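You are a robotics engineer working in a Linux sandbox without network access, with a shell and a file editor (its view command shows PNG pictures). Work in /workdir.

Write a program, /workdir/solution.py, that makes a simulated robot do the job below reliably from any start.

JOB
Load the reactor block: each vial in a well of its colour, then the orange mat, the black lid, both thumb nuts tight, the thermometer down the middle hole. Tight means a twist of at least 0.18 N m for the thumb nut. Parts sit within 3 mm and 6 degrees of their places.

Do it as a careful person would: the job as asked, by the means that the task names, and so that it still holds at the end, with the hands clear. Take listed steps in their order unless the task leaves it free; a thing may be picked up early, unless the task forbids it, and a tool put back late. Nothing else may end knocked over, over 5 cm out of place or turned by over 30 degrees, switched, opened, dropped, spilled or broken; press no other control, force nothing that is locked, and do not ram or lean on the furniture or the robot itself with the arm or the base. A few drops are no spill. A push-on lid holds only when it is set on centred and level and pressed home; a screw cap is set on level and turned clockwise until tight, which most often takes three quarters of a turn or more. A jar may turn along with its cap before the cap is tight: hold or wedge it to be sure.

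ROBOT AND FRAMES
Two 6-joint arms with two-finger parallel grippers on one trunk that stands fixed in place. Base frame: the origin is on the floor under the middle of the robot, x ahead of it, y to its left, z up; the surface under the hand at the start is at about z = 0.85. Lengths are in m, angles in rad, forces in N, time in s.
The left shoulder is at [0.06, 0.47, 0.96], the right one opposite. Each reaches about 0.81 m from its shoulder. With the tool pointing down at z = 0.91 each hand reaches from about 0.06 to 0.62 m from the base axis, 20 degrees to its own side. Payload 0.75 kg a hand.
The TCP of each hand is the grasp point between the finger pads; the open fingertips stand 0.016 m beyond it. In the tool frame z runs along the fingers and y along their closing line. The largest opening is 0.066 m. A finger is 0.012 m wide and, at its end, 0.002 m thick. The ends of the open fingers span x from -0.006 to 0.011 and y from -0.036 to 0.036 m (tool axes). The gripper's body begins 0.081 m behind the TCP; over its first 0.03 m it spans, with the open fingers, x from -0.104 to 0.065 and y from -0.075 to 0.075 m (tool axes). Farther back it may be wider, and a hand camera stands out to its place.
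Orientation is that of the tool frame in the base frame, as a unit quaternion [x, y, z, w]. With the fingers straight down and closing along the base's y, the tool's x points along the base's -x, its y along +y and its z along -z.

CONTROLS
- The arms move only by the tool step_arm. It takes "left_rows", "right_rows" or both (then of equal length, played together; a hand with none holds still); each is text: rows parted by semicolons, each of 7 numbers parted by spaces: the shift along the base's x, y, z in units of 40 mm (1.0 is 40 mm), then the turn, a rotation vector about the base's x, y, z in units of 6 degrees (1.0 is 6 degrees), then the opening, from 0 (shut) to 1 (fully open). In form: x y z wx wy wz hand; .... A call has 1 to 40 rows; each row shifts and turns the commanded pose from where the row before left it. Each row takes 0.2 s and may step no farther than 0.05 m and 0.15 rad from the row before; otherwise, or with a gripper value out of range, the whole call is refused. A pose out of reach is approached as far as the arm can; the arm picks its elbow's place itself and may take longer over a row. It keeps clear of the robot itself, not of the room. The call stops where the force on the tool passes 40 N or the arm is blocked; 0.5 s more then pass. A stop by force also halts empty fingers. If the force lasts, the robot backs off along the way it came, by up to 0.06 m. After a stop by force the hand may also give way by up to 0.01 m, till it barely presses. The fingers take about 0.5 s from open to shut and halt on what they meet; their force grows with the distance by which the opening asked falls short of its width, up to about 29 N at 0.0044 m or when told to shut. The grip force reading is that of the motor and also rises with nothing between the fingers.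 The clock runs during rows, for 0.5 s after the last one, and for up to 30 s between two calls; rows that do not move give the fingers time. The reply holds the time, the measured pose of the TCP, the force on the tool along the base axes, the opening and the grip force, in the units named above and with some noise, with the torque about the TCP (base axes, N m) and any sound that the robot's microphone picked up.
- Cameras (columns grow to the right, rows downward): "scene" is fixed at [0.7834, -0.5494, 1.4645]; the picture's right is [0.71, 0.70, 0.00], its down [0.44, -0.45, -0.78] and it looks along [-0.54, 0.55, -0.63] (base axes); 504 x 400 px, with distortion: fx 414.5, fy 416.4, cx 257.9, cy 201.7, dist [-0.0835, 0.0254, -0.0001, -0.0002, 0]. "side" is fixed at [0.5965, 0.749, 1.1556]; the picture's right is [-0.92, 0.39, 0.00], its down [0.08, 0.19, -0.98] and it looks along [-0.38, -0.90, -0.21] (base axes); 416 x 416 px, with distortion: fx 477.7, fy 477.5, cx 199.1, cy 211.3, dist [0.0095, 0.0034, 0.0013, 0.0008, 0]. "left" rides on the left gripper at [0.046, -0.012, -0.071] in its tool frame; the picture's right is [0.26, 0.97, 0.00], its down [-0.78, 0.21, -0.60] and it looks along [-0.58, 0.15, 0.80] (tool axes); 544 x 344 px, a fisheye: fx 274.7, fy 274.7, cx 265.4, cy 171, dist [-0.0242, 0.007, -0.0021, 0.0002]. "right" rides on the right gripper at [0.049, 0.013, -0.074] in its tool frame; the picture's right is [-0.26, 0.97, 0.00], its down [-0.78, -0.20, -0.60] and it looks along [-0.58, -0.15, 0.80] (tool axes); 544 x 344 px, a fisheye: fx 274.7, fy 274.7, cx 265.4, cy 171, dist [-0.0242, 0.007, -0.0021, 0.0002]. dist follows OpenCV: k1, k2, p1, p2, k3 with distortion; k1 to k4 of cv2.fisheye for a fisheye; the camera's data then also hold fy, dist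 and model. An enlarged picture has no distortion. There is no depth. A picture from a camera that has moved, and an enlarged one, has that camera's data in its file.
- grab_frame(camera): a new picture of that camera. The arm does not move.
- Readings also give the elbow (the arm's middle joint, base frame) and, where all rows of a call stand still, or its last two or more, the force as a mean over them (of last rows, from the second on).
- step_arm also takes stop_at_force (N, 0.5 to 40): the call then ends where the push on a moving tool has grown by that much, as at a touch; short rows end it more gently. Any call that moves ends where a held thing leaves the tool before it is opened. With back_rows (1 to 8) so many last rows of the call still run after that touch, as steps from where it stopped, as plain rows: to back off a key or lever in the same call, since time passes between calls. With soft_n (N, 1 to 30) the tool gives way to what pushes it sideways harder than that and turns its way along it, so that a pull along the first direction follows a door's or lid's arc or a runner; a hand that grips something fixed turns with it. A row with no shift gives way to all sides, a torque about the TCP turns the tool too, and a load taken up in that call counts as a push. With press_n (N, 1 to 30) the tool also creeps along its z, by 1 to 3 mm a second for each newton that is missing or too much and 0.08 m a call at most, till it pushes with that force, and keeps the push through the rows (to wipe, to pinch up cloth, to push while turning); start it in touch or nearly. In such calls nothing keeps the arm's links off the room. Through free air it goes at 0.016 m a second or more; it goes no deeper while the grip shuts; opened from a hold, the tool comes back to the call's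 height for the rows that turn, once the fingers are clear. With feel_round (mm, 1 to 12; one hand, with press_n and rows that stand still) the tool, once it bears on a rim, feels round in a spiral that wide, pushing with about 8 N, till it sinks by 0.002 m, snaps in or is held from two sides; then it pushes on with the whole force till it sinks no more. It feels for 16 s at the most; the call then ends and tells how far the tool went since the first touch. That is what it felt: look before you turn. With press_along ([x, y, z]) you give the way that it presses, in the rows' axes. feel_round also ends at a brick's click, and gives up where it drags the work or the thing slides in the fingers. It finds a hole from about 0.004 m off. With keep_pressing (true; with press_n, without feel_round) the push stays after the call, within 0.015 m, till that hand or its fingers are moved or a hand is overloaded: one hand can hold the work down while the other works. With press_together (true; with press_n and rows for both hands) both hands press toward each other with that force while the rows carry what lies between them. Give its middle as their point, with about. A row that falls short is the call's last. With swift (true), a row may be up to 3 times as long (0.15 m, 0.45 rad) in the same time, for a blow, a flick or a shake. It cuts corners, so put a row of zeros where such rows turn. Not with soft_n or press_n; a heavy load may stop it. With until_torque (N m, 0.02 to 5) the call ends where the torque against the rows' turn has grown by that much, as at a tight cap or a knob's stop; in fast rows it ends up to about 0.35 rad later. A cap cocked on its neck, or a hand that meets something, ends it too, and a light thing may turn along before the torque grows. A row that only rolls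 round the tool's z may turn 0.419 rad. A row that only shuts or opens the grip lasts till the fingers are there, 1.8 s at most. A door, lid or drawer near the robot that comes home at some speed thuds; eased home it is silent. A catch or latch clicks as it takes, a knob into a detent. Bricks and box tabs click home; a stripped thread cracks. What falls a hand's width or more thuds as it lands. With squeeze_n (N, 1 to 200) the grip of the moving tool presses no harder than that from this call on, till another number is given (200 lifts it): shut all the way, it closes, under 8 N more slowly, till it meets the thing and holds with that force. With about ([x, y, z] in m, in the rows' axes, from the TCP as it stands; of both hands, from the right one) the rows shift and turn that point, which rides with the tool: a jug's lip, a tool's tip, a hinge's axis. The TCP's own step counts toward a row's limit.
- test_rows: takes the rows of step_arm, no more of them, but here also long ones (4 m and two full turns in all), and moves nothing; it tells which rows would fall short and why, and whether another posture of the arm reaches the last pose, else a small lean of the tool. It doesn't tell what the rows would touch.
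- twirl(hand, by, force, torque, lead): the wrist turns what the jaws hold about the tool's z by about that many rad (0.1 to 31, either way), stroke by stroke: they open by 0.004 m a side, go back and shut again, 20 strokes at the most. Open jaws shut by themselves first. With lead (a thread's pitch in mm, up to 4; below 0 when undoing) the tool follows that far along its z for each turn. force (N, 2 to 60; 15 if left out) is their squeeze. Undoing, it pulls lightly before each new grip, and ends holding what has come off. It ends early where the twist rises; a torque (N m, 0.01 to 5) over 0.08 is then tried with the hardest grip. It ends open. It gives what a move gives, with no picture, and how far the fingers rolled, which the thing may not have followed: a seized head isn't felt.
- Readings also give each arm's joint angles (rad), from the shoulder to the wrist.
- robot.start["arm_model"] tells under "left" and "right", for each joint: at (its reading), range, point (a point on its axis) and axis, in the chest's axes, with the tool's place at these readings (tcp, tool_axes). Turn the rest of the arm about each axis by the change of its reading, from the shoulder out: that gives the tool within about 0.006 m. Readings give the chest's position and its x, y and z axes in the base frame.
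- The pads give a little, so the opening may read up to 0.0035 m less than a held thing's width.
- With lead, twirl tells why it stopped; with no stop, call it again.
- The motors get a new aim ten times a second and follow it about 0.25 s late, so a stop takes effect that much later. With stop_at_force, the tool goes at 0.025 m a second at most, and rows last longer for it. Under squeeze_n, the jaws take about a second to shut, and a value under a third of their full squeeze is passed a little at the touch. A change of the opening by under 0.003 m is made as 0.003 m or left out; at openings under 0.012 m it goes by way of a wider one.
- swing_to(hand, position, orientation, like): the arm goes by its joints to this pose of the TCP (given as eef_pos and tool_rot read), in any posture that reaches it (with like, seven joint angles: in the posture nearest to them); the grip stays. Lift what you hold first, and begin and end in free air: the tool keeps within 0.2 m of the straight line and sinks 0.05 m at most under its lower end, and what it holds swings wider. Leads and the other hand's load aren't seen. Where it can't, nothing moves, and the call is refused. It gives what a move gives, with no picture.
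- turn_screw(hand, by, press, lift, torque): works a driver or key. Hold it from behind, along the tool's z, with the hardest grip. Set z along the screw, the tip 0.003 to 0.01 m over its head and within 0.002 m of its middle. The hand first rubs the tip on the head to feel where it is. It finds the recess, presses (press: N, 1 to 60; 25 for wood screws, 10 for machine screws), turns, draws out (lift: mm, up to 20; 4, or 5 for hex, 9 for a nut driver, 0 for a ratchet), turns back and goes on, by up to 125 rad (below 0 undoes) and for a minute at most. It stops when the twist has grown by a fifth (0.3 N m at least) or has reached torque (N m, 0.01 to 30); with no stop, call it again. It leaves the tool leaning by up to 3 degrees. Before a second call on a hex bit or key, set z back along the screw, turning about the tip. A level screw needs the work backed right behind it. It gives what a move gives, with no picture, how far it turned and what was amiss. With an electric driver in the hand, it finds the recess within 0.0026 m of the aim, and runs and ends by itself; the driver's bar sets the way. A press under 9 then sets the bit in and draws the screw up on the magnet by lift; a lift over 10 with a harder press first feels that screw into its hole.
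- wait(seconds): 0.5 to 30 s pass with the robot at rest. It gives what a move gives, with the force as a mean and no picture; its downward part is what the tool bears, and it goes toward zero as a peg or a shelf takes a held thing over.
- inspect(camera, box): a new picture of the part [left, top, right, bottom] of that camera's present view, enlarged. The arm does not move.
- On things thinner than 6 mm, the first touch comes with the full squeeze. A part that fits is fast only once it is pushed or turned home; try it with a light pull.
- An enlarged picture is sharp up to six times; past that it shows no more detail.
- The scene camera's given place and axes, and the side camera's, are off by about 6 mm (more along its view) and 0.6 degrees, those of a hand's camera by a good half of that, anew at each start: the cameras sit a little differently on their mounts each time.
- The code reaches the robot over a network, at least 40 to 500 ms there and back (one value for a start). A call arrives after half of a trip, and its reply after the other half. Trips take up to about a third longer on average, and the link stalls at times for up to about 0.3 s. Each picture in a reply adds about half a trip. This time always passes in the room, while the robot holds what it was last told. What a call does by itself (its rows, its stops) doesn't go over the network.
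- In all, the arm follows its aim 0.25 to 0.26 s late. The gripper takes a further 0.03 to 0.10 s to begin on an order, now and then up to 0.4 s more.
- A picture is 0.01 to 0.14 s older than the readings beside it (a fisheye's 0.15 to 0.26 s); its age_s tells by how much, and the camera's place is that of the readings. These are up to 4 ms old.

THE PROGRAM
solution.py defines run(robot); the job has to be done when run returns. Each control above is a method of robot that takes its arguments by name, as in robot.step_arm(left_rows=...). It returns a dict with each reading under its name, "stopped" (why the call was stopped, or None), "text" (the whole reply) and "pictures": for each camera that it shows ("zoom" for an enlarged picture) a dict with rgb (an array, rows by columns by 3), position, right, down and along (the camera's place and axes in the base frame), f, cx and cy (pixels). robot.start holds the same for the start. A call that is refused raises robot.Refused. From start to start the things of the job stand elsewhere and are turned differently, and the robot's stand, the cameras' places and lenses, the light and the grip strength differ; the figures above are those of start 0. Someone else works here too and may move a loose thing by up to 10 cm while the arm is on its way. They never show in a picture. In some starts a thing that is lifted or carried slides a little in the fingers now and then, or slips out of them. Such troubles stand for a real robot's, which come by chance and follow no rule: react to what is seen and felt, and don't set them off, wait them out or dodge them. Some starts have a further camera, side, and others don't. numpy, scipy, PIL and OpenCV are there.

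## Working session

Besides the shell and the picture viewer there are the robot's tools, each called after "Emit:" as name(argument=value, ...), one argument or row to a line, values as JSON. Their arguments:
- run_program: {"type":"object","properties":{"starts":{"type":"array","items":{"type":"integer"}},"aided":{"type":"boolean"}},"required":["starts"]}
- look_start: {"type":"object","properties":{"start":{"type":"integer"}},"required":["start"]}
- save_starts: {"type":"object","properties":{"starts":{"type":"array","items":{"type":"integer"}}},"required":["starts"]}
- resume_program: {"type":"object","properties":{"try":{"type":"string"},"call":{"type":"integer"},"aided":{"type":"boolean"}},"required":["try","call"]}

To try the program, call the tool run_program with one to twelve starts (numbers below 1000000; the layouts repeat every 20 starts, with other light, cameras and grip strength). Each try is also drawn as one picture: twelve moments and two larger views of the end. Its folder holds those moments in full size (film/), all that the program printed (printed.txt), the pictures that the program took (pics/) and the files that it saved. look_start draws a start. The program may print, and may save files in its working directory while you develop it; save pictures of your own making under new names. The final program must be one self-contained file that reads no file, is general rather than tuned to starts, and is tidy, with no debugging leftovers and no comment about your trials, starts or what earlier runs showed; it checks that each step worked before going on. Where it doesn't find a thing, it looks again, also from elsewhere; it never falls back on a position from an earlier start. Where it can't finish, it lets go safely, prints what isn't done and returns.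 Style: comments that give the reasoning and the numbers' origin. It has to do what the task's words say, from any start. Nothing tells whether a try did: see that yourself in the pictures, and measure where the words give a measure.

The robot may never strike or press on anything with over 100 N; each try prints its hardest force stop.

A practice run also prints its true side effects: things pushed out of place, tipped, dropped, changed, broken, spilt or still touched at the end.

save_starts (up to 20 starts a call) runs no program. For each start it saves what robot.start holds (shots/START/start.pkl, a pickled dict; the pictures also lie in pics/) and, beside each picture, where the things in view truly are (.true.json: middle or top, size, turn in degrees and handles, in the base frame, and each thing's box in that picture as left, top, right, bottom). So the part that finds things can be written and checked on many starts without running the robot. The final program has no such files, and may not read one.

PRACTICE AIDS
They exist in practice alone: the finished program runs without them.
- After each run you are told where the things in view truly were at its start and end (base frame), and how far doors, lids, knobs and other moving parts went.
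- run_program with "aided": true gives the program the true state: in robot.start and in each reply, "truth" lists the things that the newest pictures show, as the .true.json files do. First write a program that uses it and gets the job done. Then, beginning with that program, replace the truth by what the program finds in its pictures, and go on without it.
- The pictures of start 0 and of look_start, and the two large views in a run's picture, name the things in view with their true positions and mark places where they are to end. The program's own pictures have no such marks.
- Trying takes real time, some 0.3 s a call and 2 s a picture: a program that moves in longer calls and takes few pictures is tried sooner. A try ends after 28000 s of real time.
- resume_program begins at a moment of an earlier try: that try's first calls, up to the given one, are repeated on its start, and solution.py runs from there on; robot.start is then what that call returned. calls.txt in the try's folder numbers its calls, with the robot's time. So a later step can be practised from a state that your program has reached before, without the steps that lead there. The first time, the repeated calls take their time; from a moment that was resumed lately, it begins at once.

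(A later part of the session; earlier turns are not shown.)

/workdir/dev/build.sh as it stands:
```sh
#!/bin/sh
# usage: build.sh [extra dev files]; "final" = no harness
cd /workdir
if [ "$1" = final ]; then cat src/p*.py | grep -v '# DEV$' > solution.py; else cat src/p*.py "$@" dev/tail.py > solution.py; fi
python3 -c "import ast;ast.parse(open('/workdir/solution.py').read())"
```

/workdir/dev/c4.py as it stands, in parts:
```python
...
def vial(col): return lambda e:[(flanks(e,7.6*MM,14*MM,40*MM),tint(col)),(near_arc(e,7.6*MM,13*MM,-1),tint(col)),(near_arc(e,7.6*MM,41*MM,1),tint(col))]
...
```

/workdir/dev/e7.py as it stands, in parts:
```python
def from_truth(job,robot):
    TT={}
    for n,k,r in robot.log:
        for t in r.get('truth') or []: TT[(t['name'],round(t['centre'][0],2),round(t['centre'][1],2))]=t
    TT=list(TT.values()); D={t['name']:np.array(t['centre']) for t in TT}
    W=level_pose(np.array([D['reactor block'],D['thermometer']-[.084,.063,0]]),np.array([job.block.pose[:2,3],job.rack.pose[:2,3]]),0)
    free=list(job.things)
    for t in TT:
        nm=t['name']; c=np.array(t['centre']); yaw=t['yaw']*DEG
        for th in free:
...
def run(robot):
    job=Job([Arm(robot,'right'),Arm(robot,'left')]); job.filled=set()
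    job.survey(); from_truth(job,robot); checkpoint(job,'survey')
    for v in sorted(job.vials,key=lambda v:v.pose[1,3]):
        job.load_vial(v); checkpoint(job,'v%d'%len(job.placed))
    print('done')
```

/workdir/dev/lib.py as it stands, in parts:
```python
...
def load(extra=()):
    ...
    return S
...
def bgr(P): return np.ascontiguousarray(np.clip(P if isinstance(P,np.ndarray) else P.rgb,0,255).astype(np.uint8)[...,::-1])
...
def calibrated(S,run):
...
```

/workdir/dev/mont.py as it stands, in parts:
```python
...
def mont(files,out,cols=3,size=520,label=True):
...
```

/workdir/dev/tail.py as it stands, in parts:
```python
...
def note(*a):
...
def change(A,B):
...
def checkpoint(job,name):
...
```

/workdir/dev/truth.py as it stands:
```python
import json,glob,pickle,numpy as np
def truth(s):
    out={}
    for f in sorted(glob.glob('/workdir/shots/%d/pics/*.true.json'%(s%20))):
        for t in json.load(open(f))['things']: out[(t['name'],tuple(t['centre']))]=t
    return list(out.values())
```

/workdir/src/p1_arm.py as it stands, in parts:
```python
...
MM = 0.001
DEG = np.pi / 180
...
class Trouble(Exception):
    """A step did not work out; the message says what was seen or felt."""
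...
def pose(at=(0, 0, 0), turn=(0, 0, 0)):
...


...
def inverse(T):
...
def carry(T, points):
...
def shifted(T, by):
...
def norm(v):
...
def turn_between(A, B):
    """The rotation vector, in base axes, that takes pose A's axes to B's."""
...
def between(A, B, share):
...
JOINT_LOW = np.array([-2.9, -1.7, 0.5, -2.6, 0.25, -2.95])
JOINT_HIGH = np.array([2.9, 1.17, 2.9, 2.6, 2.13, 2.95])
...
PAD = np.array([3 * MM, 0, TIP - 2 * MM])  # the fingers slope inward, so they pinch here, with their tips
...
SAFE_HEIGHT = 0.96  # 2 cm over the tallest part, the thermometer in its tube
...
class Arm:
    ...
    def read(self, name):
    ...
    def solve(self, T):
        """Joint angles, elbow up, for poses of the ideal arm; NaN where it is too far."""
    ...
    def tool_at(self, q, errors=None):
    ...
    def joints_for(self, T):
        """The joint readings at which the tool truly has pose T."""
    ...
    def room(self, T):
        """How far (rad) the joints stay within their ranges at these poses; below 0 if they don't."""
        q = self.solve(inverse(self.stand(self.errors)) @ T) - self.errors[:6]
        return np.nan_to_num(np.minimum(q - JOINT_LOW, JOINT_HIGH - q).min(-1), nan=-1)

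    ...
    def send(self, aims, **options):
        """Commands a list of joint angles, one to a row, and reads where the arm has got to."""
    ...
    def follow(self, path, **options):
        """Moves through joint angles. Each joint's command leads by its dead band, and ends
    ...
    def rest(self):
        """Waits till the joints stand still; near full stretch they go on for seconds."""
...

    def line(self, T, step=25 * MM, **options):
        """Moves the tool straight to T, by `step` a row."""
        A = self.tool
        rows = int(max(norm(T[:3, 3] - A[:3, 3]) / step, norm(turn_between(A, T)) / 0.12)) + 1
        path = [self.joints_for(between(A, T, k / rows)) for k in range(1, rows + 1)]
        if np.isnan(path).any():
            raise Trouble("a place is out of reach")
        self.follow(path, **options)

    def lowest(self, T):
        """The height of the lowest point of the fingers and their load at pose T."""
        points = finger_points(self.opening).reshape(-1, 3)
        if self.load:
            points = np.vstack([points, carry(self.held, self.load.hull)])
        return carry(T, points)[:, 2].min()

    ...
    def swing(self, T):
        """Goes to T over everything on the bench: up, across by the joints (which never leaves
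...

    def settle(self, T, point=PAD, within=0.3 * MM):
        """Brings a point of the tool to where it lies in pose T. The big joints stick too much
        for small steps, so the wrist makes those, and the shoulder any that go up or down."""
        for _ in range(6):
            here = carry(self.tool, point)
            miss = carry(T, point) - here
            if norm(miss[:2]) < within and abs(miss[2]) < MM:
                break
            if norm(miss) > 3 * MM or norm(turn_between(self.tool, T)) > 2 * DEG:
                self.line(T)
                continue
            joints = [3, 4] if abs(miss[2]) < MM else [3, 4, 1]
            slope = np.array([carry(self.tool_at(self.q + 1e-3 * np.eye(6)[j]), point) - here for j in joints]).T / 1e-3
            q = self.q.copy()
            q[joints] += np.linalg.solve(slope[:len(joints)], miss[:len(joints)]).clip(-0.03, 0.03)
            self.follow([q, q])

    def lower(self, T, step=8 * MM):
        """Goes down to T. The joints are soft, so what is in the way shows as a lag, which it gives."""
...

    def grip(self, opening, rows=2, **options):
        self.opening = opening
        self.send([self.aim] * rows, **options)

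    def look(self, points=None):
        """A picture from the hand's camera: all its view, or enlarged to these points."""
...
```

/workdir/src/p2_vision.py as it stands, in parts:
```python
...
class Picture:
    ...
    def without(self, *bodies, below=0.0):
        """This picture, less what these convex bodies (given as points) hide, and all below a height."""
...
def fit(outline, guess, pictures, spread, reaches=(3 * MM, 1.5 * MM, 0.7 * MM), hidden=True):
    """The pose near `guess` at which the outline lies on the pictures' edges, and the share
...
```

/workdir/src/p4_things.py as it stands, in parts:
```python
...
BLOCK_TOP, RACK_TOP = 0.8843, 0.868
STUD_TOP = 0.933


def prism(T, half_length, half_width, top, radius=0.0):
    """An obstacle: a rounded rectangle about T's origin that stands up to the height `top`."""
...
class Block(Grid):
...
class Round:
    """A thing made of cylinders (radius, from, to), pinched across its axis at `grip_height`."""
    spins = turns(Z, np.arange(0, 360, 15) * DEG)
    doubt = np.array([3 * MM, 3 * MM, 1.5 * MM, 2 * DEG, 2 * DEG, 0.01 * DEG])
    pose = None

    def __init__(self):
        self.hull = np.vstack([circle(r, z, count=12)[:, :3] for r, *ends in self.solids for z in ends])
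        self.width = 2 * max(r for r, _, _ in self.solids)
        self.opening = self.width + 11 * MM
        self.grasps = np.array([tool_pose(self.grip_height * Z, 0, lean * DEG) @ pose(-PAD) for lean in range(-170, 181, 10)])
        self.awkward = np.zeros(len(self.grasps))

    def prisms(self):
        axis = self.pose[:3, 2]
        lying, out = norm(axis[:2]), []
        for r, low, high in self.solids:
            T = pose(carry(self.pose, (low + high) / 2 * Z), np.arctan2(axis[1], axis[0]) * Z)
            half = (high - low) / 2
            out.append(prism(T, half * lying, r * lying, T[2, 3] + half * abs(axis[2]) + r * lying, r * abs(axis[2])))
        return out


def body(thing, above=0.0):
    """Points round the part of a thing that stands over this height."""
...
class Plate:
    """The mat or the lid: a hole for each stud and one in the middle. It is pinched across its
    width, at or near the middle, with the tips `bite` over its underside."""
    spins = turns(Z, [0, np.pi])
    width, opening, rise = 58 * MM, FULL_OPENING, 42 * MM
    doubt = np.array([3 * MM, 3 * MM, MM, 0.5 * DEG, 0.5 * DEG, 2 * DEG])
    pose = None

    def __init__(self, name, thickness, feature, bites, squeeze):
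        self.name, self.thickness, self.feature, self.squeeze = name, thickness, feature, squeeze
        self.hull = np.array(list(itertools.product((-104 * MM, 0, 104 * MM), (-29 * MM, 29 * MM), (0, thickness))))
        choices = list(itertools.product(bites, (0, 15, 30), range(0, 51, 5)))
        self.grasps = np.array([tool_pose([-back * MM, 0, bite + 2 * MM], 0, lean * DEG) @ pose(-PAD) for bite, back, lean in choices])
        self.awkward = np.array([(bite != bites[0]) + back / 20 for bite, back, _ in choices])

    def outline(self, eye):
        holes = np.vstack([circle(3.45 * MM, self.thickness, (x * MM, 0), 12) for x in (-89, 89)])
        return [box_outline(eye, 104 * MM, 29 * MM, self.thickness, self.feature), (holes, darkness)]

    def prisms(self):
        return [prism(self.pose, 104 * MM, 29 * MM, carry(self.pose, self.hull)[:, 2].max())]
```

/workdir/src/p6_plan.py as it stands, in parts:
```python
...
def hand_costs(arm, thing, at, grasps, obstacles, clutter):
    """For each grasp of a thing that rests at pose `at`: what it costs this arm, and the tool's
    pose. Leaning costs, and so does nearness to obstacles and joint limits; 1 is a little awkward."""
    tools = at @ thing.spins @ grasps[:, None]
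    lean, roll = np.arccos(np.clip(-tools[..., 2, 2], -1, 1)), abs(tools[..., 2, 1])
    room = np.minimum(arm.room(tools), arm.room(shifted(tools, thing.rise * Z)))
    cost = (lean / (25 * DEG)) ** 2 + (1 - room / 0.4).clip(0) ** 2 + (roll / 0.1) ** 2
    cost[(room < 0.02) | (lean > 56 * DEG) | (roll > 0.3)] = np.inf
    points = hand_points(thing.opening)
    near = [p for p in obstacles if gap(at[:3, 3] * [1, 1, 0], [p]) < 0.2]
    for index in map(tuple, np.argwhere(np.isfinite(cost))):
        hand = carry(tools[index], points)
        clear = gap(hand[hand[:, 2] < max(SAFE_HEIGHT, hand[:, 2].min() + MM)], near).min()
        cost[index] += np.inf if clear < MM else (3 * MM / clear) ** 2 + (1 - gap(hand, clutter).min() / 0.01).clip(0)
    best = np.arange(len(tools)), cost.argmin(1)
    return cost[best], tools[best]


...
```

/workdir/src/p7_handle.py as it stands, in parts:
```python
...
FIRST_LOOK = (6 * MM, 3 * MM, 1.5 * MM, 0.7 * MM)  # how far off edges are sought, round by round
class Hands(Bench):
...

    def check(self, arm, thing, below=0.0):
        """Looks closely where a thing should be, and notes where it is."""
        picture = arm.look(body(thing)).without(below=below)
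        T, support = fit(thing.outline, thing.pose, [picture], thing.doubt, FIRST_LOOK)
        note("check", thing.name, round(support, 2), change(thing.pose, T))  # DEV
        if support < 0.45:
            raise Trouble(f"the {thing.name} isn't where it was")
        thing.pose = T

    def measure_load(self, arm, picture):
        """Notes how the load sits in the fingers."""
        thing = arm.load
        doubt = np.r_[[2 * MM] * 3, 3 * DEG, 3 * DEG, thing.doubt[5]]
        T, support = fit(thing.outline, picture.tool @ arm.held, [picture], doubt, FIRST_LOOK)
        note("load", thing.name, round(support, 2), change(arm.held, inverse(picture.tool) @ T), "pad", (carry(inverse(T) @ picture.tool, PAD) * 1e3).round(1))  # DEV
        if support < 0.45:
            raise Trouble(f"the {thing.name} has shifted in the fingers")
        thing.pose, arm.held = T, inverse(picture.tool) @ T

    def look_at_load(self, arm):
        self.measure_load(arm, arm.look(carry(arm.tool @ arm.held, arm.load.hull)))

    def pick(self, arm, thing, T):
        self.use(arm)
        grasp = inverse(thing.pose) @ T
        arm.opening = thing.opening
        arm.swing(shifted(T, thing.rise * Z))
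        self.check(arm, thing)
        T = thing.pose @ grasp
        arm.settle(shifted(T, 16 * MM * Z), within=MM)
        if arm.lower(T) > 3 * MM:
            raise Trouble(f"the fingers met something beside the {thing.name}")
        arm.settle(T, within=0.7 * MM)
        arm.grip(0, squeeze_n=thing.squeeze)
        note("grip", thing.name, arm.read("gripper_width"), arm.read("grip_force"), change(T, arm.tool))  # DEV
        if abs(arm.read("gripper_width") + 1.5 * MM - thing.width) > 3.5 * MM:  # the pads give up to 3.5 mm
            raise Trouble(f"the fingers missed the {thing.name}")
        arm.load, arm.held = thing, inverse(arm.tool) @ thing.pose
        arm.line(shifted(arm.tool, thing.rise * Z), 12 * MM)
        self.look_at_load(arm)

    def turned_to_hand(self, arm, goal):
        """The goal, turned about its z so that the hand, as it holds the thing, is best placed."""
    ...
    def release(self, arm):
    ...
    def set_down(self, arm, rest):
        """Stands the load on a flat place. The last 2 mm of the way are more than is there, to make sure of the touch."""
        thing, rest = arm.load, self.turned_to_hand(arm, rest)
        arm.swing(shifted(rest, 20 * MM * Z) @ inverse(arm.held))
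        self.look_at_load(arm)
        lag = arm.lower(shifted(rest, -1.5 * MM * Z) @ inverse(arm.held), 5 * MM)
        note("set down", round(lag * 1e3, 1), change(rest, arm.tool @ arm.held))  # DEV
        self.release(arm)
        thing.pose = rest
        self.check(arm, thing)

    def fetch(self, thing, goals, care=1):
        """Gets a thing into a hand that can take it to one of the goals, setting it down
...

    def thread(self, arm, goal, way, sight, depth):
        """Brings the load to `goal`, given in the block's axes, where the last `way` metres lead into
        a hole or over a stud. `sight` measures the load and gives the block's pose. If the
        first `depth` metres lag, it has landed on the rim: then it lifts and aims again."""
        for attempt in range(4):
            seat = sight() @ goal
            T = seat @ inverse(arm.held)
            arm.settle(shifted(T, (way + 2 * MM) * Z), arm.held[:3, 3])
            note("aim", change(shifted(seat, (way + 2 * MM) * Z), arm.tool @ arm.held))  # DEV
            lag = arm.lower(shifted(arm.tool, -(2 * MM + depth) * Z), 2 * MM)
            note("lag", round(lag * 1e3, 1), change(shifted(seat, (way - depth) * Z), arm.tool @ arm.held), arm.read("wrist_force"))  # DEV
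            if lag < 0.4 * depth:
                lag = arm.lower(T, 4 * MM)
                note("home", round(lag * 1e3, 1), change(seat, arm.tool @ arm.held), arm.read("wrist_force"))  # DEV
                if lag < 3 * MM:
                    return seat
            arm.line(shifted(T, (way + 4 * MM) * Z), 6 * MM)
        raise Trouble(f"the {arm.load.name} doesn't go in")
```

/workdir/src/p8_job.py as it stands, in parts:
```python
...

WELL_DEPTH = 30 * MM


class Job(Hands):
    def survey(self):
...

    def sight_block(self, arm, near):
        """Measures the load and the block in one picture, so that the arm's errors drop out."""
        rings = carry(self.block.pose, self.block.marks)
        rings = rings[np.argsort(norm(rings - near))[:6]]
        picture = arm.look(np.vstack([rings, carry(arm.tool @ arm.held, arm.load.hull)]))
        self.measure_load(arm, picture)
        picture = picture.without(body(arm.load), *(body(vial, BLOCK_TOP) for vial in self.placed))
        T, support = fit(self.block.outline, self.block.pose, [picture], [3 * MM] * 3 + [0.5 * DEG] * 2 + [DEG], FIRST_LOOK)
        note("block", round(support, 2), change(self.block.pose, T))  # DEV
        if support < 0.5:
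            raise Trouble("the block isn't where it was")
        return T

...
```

```bash
cd /workdir; cut -c1-150 runs/011_start40/notes.txt | head -40; grep -h -E 'block|check' runs/011_start57/notes.txt | cut -c1-120; cat dev/c5.py | head -40
```

```text
68 97 cal [[9, 7], [6, 7]] [0.35 0.37 0.37] 0.21
68 97 CHECKPOINT survey
68 97 route purple vial right to goal cost 4.3 0.0 0.3 lean [0, 0]
76 129 check purple vial 0.98 -0.9 0.9 -1.8 / 0.6 -0.1 -0.0
85 144 grip purple vial 0.0135 19.4 0.1 0.3 0.1 / 0.1 -0.1 -0.1
89 147 load purple vial 1.0 -1.3 -0.3 -1.1 / 0.0 0.2 -0.0 pad [ 0.2 -1.1 36. ]
95 160 load purple vial 0.87 0.2 -0.5 -0.2 / 0.8 0.1 -0.0 pad [ 0.1 -0.9 35.8]
95 160 block 1.0 0.7 0.2 0.7 / -0.3 0.1 -0.1
101 170 aim 0.8 -1.3 0.4 / 0.2 0.5 0.0
102 172 lag 4.0 1.0 0.8 4.4 / 0.7 0.4 -0.0 [4.9 4.5 3.1]
106 175 load purple vial 0.81 0.0 0.1 -0.1 / -0.2 -0.0 0.0 pad [ 0.1 -0.9 35.7]
106 175 block 1.0 0.6 0.3 0.8 / -0.2 0.1 -0.1
107 177 aim -0.1 0.2 -0.7 / -0.3 -0.2 -0.0
108 179 lag 0.8 -1.8 -0.4 0.0 / -0.5 -0.1 0.1 [-2.5 -3.  -1.3]
109 182 home 2.4 -1.4 -0.1 2.4 / 0.0 0.0 0.1 [-4.  -2.5  4.5]
113 186 check purple vial 0.48 1.9 2.7 4.5 / 2.9 -1.2 -0.0
113 186 CHECKPOINT v1
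113 186 route red vial right to goal cost 5.0 0.2 0.9 lean [10, 10]
119 200 check red vial 0.9 -0.5 -0.4 0.6 / -0.1 0.2 0.0
126 211 grip red vial 0.0143 20.2 -0.2 -0.2 -0.4 / 0.3 -0.1 -0.0
129 214 load red vial 0.94 -1.9 0.3 -0.5 / 0.0 -0.3 0.0 pad [ 1.4  0.5 36.4]
136 229 load red vial 0.87 0.1 -0.2 -0.0 / 0.2 0.1 0.0 pad [ 1.4  0.5 36.4]
136 229 block 0.98 0.4 0.6 0.6 / -0.2 -0.1 0.0
142 239 aim -0.9 -1.1 -0.4 / -0.0 0.8 0.2
143 241 lag -0.1 -1.1 -0.7 -0.5 / -0.0 0.8 0.2 [-3.  -1.1 -1.1]
144 244 home 3.7 -0.8 -0.2 3.7 / 0.1 0.0 0.2 [0.7 0.8 7.5]
147 247 load red vial 0.76 -0.3 -0.4 0.1 / 0.5 -0.3 0.1 pad [ 1.5  0.5 36.6]
147 247 block 0.97 0.6 0.4 0.6 / -0.2 0.0 0.0
149 250 aim 0.0 0.2 0.6 / 0.2 0.4 -0.4
150 253 lag 5.2 0.8 2.5 5.7 / 1.0 -0.0 -0.2 [2.1 1.4 4.5]
154 256 load red vial 0.85 0.1 -0.0 -0.3 / 0.1 0.0 0.0 pad [ 1.4  0.5 36.3]
154 256 block 0.98 0.6 0.4 0.7 / -0.2 -0.0 0.0
160 265 aim 0.7 0.8 -0.6 / -0.1 0.3 -0.2
161 268 lag 6.1 1.4 2.1 5.5 / 0.4 -0.2 -0.3 [-7.6 -5.8  3.3]
164 270 load red vial 0.73 -1.0 -0.2 -0.6 / 0.2 -1.5 0.0 pad [ 1.5  0.5 35.9]
164 270 block 0.97 0.5 0.7 0.7 / -0.2 0.0 0.1
170 280 aim -0.8 -0.9 -0.9 / -1.4 -0.0 -0.1
171 282 lag 5.0 -0.2 2.7 4.1 / -0.7 -0.4 -0.4 [ 4.8  3.5 11.6]
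172 283 Traceback (most recent call last):
  File "solution.py", line 1204, in run
75 143 check red vial 0.94 1.5 0.9 0.4 / -0.2 -0.0 0.0
99 185 block 1.0 -0.4 1.0 0.5 / -0.0 0.1 0.2
111 206 block 1.0 -0.5 0.9 0.4 / -0.0 0.1 0.1
122 226 block 1.0 -0.3 1.0 0.5 / 0.0 0.1 0.1
128 238 block 1.0 -0.5 1.1 0.5 / 0.0 0.1 0.1
    job.load_vial(v); checkpoint(job,'v%d'%len(job.placed))
    self.thread(arm, inverse(self.block.pose) @ goal, WELL_DEPTH, lambda: self.sight_block(arm, goal[:3, 3]), 6 * MM)
from c4 import *
M=MM
mods={
'vial0':(lambda d,col:lambda e:[(flanks(e,d[0]*M,16*M,40*M),tint(col)),(near_arc(e,d[0]*M,d[1]*M,-1),tint(col)),(near_arc(e,d[0]*M,d[2]*M,1),tint(col))],[7.6,14,41.5],[0,-1,0]),
'nut0':(lambda d,col:lambda e:[(circle(d[0]*M,16*M),darkness),(circle(d[1]*M,16*M,count=48),None),(near_arc(e,d[1]*M,d[2]*M,-1),None)],[3.3,13,5],[1,0,-1]),
'nut180':(lambda d,col:lambda e:[(circle(d[0]*M,0),darkness),(circle(d[1]*M,0),None),(circle(d[2]*M,5*M,count=48),None),(near_arc(e,d[2]*M,d[3]*M,1),None)],[3,6.7,13,16],[1,1,0,1]),
'thermometer0':(lambda d,col:lambda e:[(circle(d[0]*M,69*M,count=48),light),(flanks(e,d[1]*M,57*M,66*M),None),(near_arc(e,d[1]*M,d[2]*M,-1),None)],[12,13.5,55],[1,0,-1]),
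'mat0':(lambda d,col:lambda e:[(circle(d[0]*M,5*M,(89*M,0)),darkness),(np.vstack([segment([70*M,s*d[1]*M,5*M],[102*M,s*d[1]*M,5*M],[0,s,0]) for s in(-1,1)]),None),(segment([d[2]*M,-27*M,5*M],[d[2]*M,27*M,5*M],[1,0,0]),None)],[3.5,29,104],[1,0,1]),
'lid0':(lambda d,col:lambda e:[(circle(d[0]*M,10*M,(89*M,0)),darkness),(np.vstack([segment([70*M,s*d[1]*M,10*M],[102*M,s*d[1]*M,10*M],[0,s,0]) for s in(-1,1)]),None),(segment([d[2]*M,-27*M,10*M],[d[2]*M,27*M,10*M],[1,0,0]),None)],[3.5,29,104],[1,0,1])}
data={}
for n in (20,24,25,33,34,37,38,39,26):
    arms,P,C=calibrated(S,'010_start%d'%n); D={p.i:p for p in P}; W=to_cal(S,C); print(n,W[:2,3]*1000,round(W[1,0]/DEG,2),end='; ')
    for i,t in C['notes']:
        nm=t['name']; c=np.array(t['centre']); yaw=t['yaw']*DEG
        if t['tilt'] not in (0,180) or 'block' in nm: continue
        T=W@pose(c,yaw*Z)@pose(turn=t['tilt']*DEG*X)@pose([0,0,-t['size'][2]/2]); T[2,3]+=.0005*(round(t['size'][2]*1000)%2)
        data.setdefault(nm.split()[-1]+str(t['tilt']),[]).append((T,D[i],nm.split()[0]))
print(); out=[]
for k,(mk,d,free) in mods.items():
    d=np.array(d,float)
    for it in range(4):
        R=[];Sh=[];Su=[];ims=[]
        for T,p,col in data[k]:
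            o=mk(d,col); F,s=fit(o,T,[p],[3*M,3*M,5*M,.3*DEG,.3*DEG,2*DEG]); R.append(resid(o,F,[p],.7*M)); Sh.append((F-T)[:3,3]*1000); Su.append(s); ims.append((o,F,p))
        d+=np.nanmedian(R,0)*free*1.3
    print(k,len(R),'dims',d,'res',np.nanmedian(R,0),'shift',np.median(Sh,0),'sd',1.48*np.median(abs(Sh-np.median(Sh,0)),0),'sup',np.percentile(Su,[0,20,50]))
    out+=[draw(*ims[j]) for j in (np.argmin(Su),np.argsort(Su)[len(Su)//2])]
mont(out,'/workdir/v/a.png',4,420)
```

```bash
cd /workdir; python3 - <<'E'
p='src/p1_arm.py'; s=open(p).read()
a=s.index("    def settle(self"); b=s.index("    def grip(self")
s=s[:a]+'''    def sunk(self, points, height):
        """The joint angles at which the shoulder alone has brought points of the tool to a height."""
        q = self.q.copy()
        for _ in range(2):
            here = carry(self.tool_at(q), points).mean(0)
            q[1] += (here[2] - height) / norm((here - self.shoulder)[:2])
        return q

    def sink(self, points, height):
        """Lowers points of the tool by the shoulder. The joints are soft (about 1 N a millimetre),
        so what is in the way just leaves them short: gives by how much, and stops pressing."""
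        bias, q = self.aim - self.q, self.sunk(points, height)
        self.follow(np.linspace(self.q, q, int(abs(q[1] - self.q[1]) / 0.008) + 2)[1:])
        short = carry(self.tool, points)[:, 2].mean() - height
        if short > 2 * MM:
            self.aim, pressing = self.aim, self.q + bias
            self.send([pressing])
            self.slack = np.zeros(6)
        return short

    def take_aim(self, T, points, hover, within):
        """Goes to `hover` over pose T, to where the shoulder alone will bring points of the tool
        to their places in that pose. Each order lands about 0.6 mm off, and the big joints stick
        too much for small steps. So the wrist swings out and back, always from the same side,
        till it is on aim."""
        goal = carry(T, points)
        height, wrist = goal[:, 2].mean(), np.eye(6)[3:]
        over = self.joints_for(T)
        over[1] -= hover / norm((goal.mean(0) - self.shoulder)[:2])
        self.line(self.tool_at(over), 12 * MM)
        for attempt in range(12):
            q = self.sunk(points, height)
            here = carry(self.tool_at(q), points)
            miss = (goal - here)[:, :2]
            note("  aim", attempt, (miss * 1e3).round(1).tolist(), round((carry(self.tool, points)[:, 2].mean() - height) * 1e3, 1), "q3", self.q[2].round(2))  # DEV
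            if norm(miss).max() < within * (1 + attempt / 8):
                return
            if norm(miss).max() > 3.5 * MM or abs(self.q - over)[3:].max() > 0.04:
                self.line(self.tool_at(over))
                continue
            slope = np.array([(carry(self.tool_at(q + 1e-3 * joint), points) - here)[:, :2].ravel() for joint in wrist]).T / 1e-3
            step = np.linalg.solve(slope.T @ slope + 1e-4 * np.eye(3), slope.T @ miss.ravel())
            back = self.q + (0.7 if attempt else 1) * step @ wrist  # part of a later miss is chance
            self.follow([back + 0.008 * wrist.sum(0)] * 2 + [back])

'''+s[b:]
s=s.replace('''            self.aim, pressing = self.aim, self.q + bias
            self.send([pressing])
''','''            self.send([self.q + bias])
''')
s=s.replace('''        return np.nan_to_num(np.minimum(q - JOINT_LOW, JOINT_HIGH - q).min(-1), nan=-1)''','''        margins = np.minimum(q - JOINT_LOW, JOINT_HIGH - q) * [1, 1, 0.6, 1, 1, 1]  # a straight elbow wobbles
        return np.nan_to_num(margins.min(-1), nan=-1)''')
open(p,'w').write(s)
p='src/p6_plan.py'; s=open(p).read()
s=s.replace("+ (1 - room / 0.4).clip(0) ** 2 +","+ 3 * (1 - room / 0.4).clip(0) ** 2 +").replace("(room < 0.02)","(room < 0.01)")
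open(p,'w').write(s)
E
python3 - <<'E'
import sys; sys.path.insert(0,'/workdir/dev')
from lib import *
S=load(); arms,P,C=calibrated(S,'010_start20'); D={p.i:p for p in P}
ims=[]
for i,t in C['notes']:
    print(i,t['name'],end='; ')
    if 'vial' not in t['name']: ims.append(bgr(D[i]))
mont(ims[:12],'/workdir/v/a.png',4,400)
E
```

```text
89 yellow vial; 94 yellow vial; 97 yellow vial; 101 thermometer; 108 thermometer; 111 thermometer; 115 thumb nut; 118 thumb nut; 121 thumb nut; 124 thumb nut; 127 thumb nut; 131 thumb nut; 136 red vial; 139 red vial; 142 red vial; 145 reactor block; 148 reactor block; 151 reactor block; 154 seal mat; 157 seal mat; 161 seal mat; 165 reactor lid; 169 reactor lid; 172 reactor lid; 
```

```bash
cd /workdir; python3 - <<'E'
import sys; sys.path.insert(0,'/workdir/dev')
from lib import *
S=load(); arms,P,C=calibrated(S,'010_start20'); D={p.i:p for p in P}
mont([bgr(D[i]) for i in (101,111,115,121,145,148,151,172)],'/workdir/v/a.png',4,400)
E
```

```text
(no output)
```

View /workdir/v/a.png

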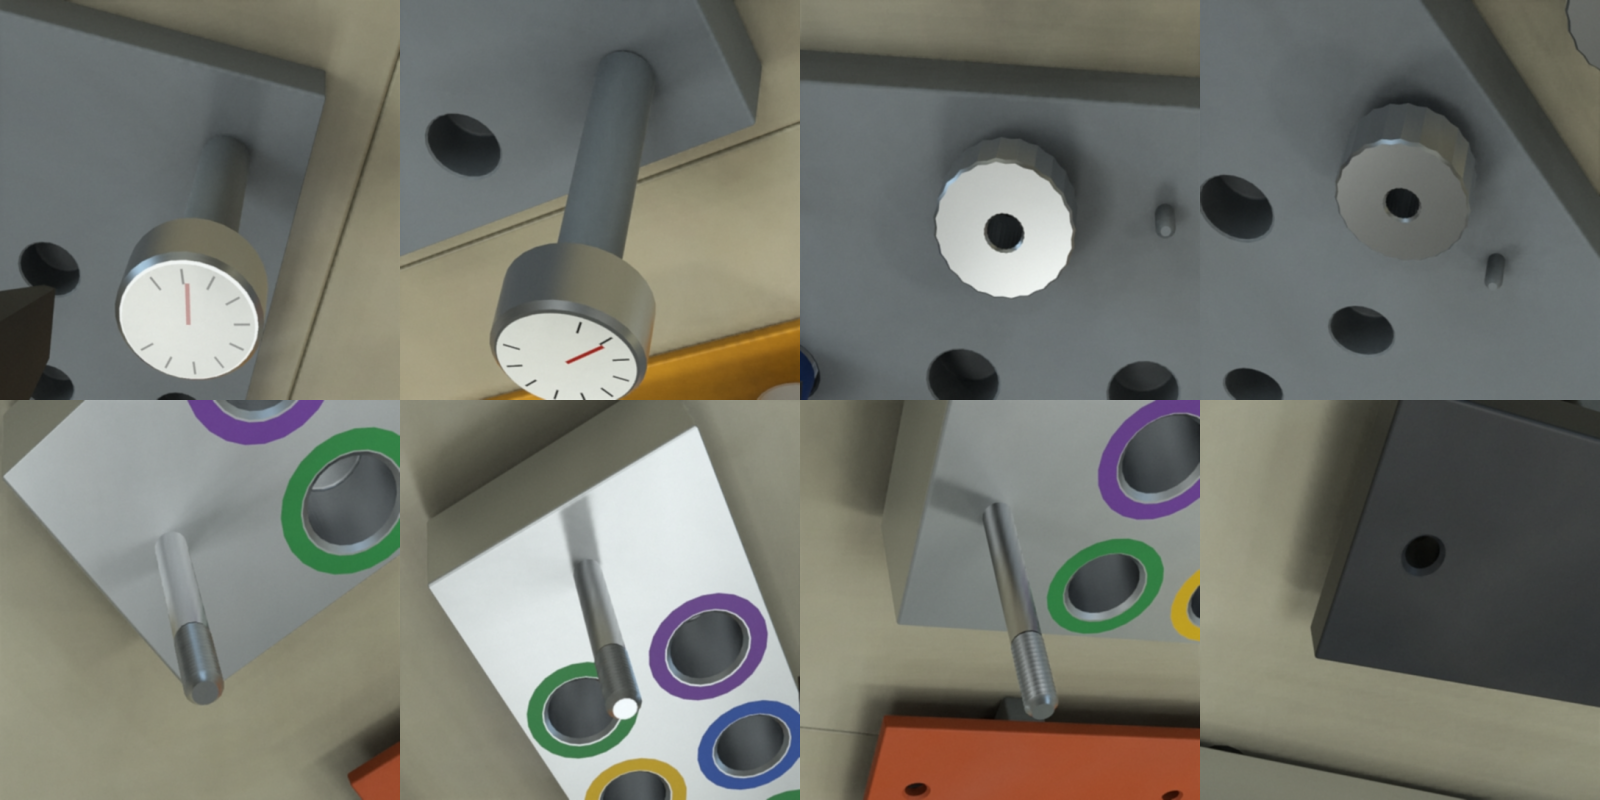

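```bash
cd /workdir; python3 - <<'E'
p='src/p1_arm.py'; s=open(p).read()
a=s.index("    def line(self"); b=s.index("    def lowest(self")
s=s[:a]+'''    def straight(self, T, step):
        """The joint angles along the tool's straight way to T, `step` apart."""
        A = self.tool
        rows = int(max(norm(T[:3, 3] - A[:3, 3]) / step, norm(turn_between(A, T)) / 0.12)) + 1
        path = [self.joints_for(between(A, T, k / rows)) for k in range(1, rows + 1)]
        if np.isnan(path).any():
            raise Trouble("a place is out of reach")
        return path

    def line(self, T, step=25 * MM):
        self.follow(self.straight(T, step))

'''+s[b:]
a=s.index("    def sink(self"); b=s.index("    def take_aim(self")
s=s[:a]+'''    def feel_down(self, path, points, height):
        """Follows a path that is to bring points of the tool down to a height. The joints are soft
        (about 1 N a millimetre), so what is in the way just leaves them short of it. Gives by how
        much, and then stops pressing."""
        bias = self.aim - self.q
        self.follow(path)
        short = carry(self.tool, points)[:, 2].mean() - height
        if short > 2 * MM:
            self.send([self.q + bias])
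            self.slack = np.zeros(6)
        return short

    def sink(self, points, height):
        """The same by the shoulder alone, which keeps the aim best: to 0.3 mm."""
        q = self.sunk(points, height)
        return self.feel_down(np.linspace(self.q, q, int(abs(q[1] - self.q[1]) / 0.008) + 2)[1:], points, height)

    def slide_down(self, T, points):
        """Goes straight down to T, a centimetre at a time. False if something holds the tool up."""
        A = self.tool
        stages = int((A[2, 3] - T[2, 3]) / (10 * MM)) + 1
        for k in range(1, stages + 1):
            stage = shifted(T, (1 - k / stages) * (A[2, 3] - T[2, 3]) * Z)
            height = carry(stage, points)[:, 2].mean()
            short = self.feel_down(self.straight(stage, 4 * MM), points, height)
            note("  slide", k, round(short * 1e3, 1), change(stage, self.tool))  # DEV
            if short > 2.5 * MM and self.sink(points, height - 2 * MM) > 4.5 * MM:
                return False
        return True

'''+s[b:]
open(p,'w').write(s)

p='src/p4_things.py'; s=open(p).read()
s=s.replace('''STUD_TOP = 0.933
''','''STUD_TOP = 0.933
# Heights of the undersides on the block: each part lies on the one before it.
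WELL_FLOOR, MAT_SEAT, LID_SEAT, NUT_SEAT = 0.858, 0.903, 0.908, 0.918
''')
s=s.replace('''    doubt = np.array([3 * MM, 3 * MM, 1.5 * MM, 2 * DEG, 2 * DEG, 0.01 * DEG])
''','''    doubt = np.array([3 * MM, 3 * MM, 1.5 * MM, 2 * DEG, 2 * DEG, 0.01 * DEG])
    leads = np.zeros((1, 3))  # what has to meet a hole or a stud
''')
s=s.replace('''    doubt = np.array([3 * MM, 3 * MM, MM, 0.5 * DEG, 0.5 * DEG, 2 * DEG])
''','''    doubt = np.array([3 * MM, 3 * MM, MM, 0.5 * DEG, 0.5 * DEG, 2 * DEG])
    leads = Block.studs
''')
open(p,'w').write(s)

p='src/p7_handle.py'; s=open(p).read()
a=s.index("    def check(self"); b=s.index("    def measure_load")
s=s[:a]+'''    def check(self, arm, thing, doubt=None, below=0.0):
        """Looks closely where a thing should be, and notes where it is."""
        picture = arm.look(body(thing))
        nearer = [body(vial, below) for vial in self.vials if vial.pose is not None and
                  norm(vial.pose[:2, 3] - picture.eye[:2]) < norm(thing.pose[:2, 3] - picture.eye[:2]) - 5 * MM]
        picture = picture.without(*(nearer if isinstance(thing, (Vial, Nut)) else []), below=below)
        T, support = fit(thing.outline, thing.pose, [picture], thing.doubt if doubt is None else doubt, FIRST_LOOK)
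        note("check", thing.name, round(support, 2), change(thing.pose, T))  # DEV
        if support < 0.45:
            raise Trouble(f"the {thing.name} isn't where it was")
        thing.pose = T

'''+s[b:]
s=s.replace('''    def measure_load(self, arm, picture):
        """Notes how the load sits in the fingers."""
        thing = arm.load
''','''    def measure_load(self, arm):
        """Notes how the load sits in the fingers."""
        thing = arm.load
        picture = arm.look(carry(arm.tool @ arm.held, thing.hull))
''')
s=s.replace('''    def look_at_load(self, arm):
        self.measure_load(arm, arm.look(carry(arm.tool @ arm.held, arm.load.hull)))

''','').replace("look_at_load","measure_load")
s=s.replace('''        arm.settle(shifted(T, 16 * MM * Z), within=MM)
        if arm.lower(T) > 3 * MM:
            raise Trouble(f"the fingers met something beside the {thing.name}")
        arm.settle(T, within=0.7 * MM)
''','''        pads, height = PAD + [[0, 20 * MM, 0], [0, -20 * MM, 0]], carry(T, PAD)[2]
        arm.take_aim(T, pads, 16 * MM, MM)
        if abs(arm.sink(pads, height)) > 1.2 * MM and arm.sink(pads, height) > 3 * MM:
            raise Trouble(f"the fingers met something beside the {thing.name}")
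''')
s=s.replace('''        lag = arm.lower(shifted(rest, -1.5 * MM * Z) @ inverse(arm.held), 5 * MM)
''','''        middle = arm.held[None, :3, 3]
        arm.take_aim(rest @ inverse(arm.held), middle, 8 * MM, 2 * MM)
        lag = arm.sink(middle, rest[2, 3] - 2 * MM)
''')
a=s.index("    def thread(self")
s=s[:a]+'''    def thread(self, arm, goal, way, sight, depth=8 * MM):
        """Brings the load to `goal`, given in the block's axes, where the last `way` metres lead into
        a hole or over a stud. `sight` measures the load and gives the block's pose. If it lands on
        the rim, it is lifted and aimed anew. Gives the goal in the base's axes."""
        for attempt in range(6):
            seat = sight() @ goal
            T, leads = seat @ inverse(arm.held), carry(arm.held, arm.load.leads)
            rim = shifted(T, way * Z)
            arm.take_aim(rim, leads, 6 * MM, 0.5 * MM)
            short = arm.sink(leads, seat[2, 3] + way - depth)
            note("rim", attempt, round(short * 1e3, 1), change(shifted(seat, (way - depth) * Z), arm.tool @ arm.held))  # DEV
            if short < depth / 2 and arm.slide_down(T, leads):
                return seat
            arm.line(shifted(rim, 10 * MM * Z), 6 * MM)
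        raise Trouble(f"the {arm.load.name} doesn't go in")
'''
open(p,'w').write(s)

p='src/p8_job.py'; s=open(p).read()
s=s.replace('''WELL_DEPTH = 30 * MM


''','')
a=s.index("    def sight_block(self")
s=s[:a]+'''    def on_block(self, x, y, height):
        return self.block.pose @ pose([x, y, height - BLOCK_TOP])

    def sight_block(self, arm, near=None):
        """Measures the load and the block from one pose of the arm, so that its errors drop out."""
        self.measure_load(arm)
        rings = carry(self.block.pose, self.block.marks)
        picture = arm.look(rings if near is None else rings[np.argsort(norm(rings - near))[:6]])
        picture = picture.without(body(arm.load), *(body(thing, BLOCK_TOP) for thing in self.placed))
        T, support = fit(self.block.outline, self.block.pose, [picture], [3 * MM] * 3 + [0.5 * DEG] * 2 + [DEG], FIRST_LOOK)
        note("block", round(support, 2), change(self.block.pose, T))  # DEV
        if support < 0.5:
            raise Trouble("the block isn't where it was")
        return T

    def confirm(self, arm, thing, seat, below=0.0):
        """Checks that a thing that was let go sits in its place. The hole or the studs leave it
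        little play sideways, so a picture tells its height well."""
        thing.pose = seat
        self.check(arm, thing, [MM, MM, 4 * MM, 1.5 * DEG, 1.5 * DEG, thing.doubt[5]], below)
        if norm(thing.pose[:3, 3] - seat[:3, 3]) > 3 * MM or thing.pose[2, 2] < np.cos(5 * DEG):
            raise Trouble(f"the {thing.name} doesn't sit in its place")
        self.placed.add(thing)

    def load_vial(self, vial):
        wells = [k for k, colour in enumerate(self.block.colours) if colour == vial.colour and k not in self.filled]
        goals = [self.on_block(*self.block.marks[k, :2], WELL_FLOOR) for k in wells]
        arm, index = self.fetch(vial, goals, 3)
        goal, way = self.turned_to_hand(arm, goals[index]), BLOCK_TOP - WELL_FLOOR
        arm.swing(shifted(goal, (way + 22 * MM) * Z) @ inverse(arm.held))
        seat = self.thread(arm, inverse(self.block.pose) @ goal, way, lambda: self.sight_block(arm, goal[:3, 3]))
        self.release(arm)
        self.confirm(arm, vial, seat, BLOCK_TOP + MM)
        self.filled.add(wells[index])

    def load_plate(self, plate, height):
        arm, _ = self.fetch(plate, [self.on_block(0, 0, height)], 2)
        goal, way = self.turned_to_hand(arm, self.on_block(0, 0, height)), STUD_TOP - height

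        def sight():  # the plate hides what is under it, so the block is seen from 9 cm aside
            over = shifted(goal, (SAFE_HEIGHT + 5 * MM - height) * Z) @ inverse(arm.held)
            arm.swing(max((shifted(over, side * 90 * MM * goal[:3, 1]) for side in (-1, 1)), key=arm.room))
            T = self.sight_block(arm)
            arm.swing(shifted(goal, (way + 16 * MM) * Z) @ inverse(arm.held))
            return T

        seat = self.thread(arm, inverse(self.block.pose) @ goal, way, sight)
        self.release(arm)
        self.confirm(arm, plate, seat)
'''
open(p,'w').write(s)
p='dev/e7.py'; s=open(p).read()
s=s.replace("    print('done')","""    job.load_plate(job.mat,MAT_SEAT); checkpoint(job,'mat')
    job.load_plate(job.lid,LID_SEAT); checkpoint(job,'lid')
    print('done')""")
open(p,'w').write(s)
E
dev/build.sh dev/e7.py; cat dev/fake.py | head -60
```

```text
# kinematic stand-in for the robot: checks rows and reach offline
import pickle,numpy as np,sys,copy
from scipy.spatial.transform import Rotation as Rot
class Fake:
    class Refused(Exception): pass
    def __init__(s,n):
        s.start=pickle.load(open('/workdir/shots/%d/start.pkl'%n,'rb')); s.r=dict(s.start); s.rows=0;s.calls=0;s.minz=9
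    def step_arm(s,**k):
        s.calls+=1
        for h in('left','right'):
            if h+'_rows' not in k: continue
            p=np.array(s.r[h+'_eef_pos']);R=Rot.from_quat(s.r[h+'_tool_rot'])
            rows=k[h+'_rows'].split(';'); assert len(rows)<=40
            for row in rows:
                v=np.array(row.split(),float); assert np.linalg.norm(v[:3])*.04<=.05 and np.linalg.norm(v[3:6])*np.radians(6)<=.15 and 0<=v[6]<=1
                p=p+v[:3]*.04;R=Rot.from_rotvec(v[3:6]*np.radians(6))*R; s.rows+=1; s.minz=min(s.minz,p[2])
            s.r=dict(s.r); s.r[h+'_eef_pos']=p; s.r[h+'_tool_rot']=R.as_quat()
        return s.r
    def grab_frame(s,camera): return s.r
    def inspect(s,camera,box): return s.r
```

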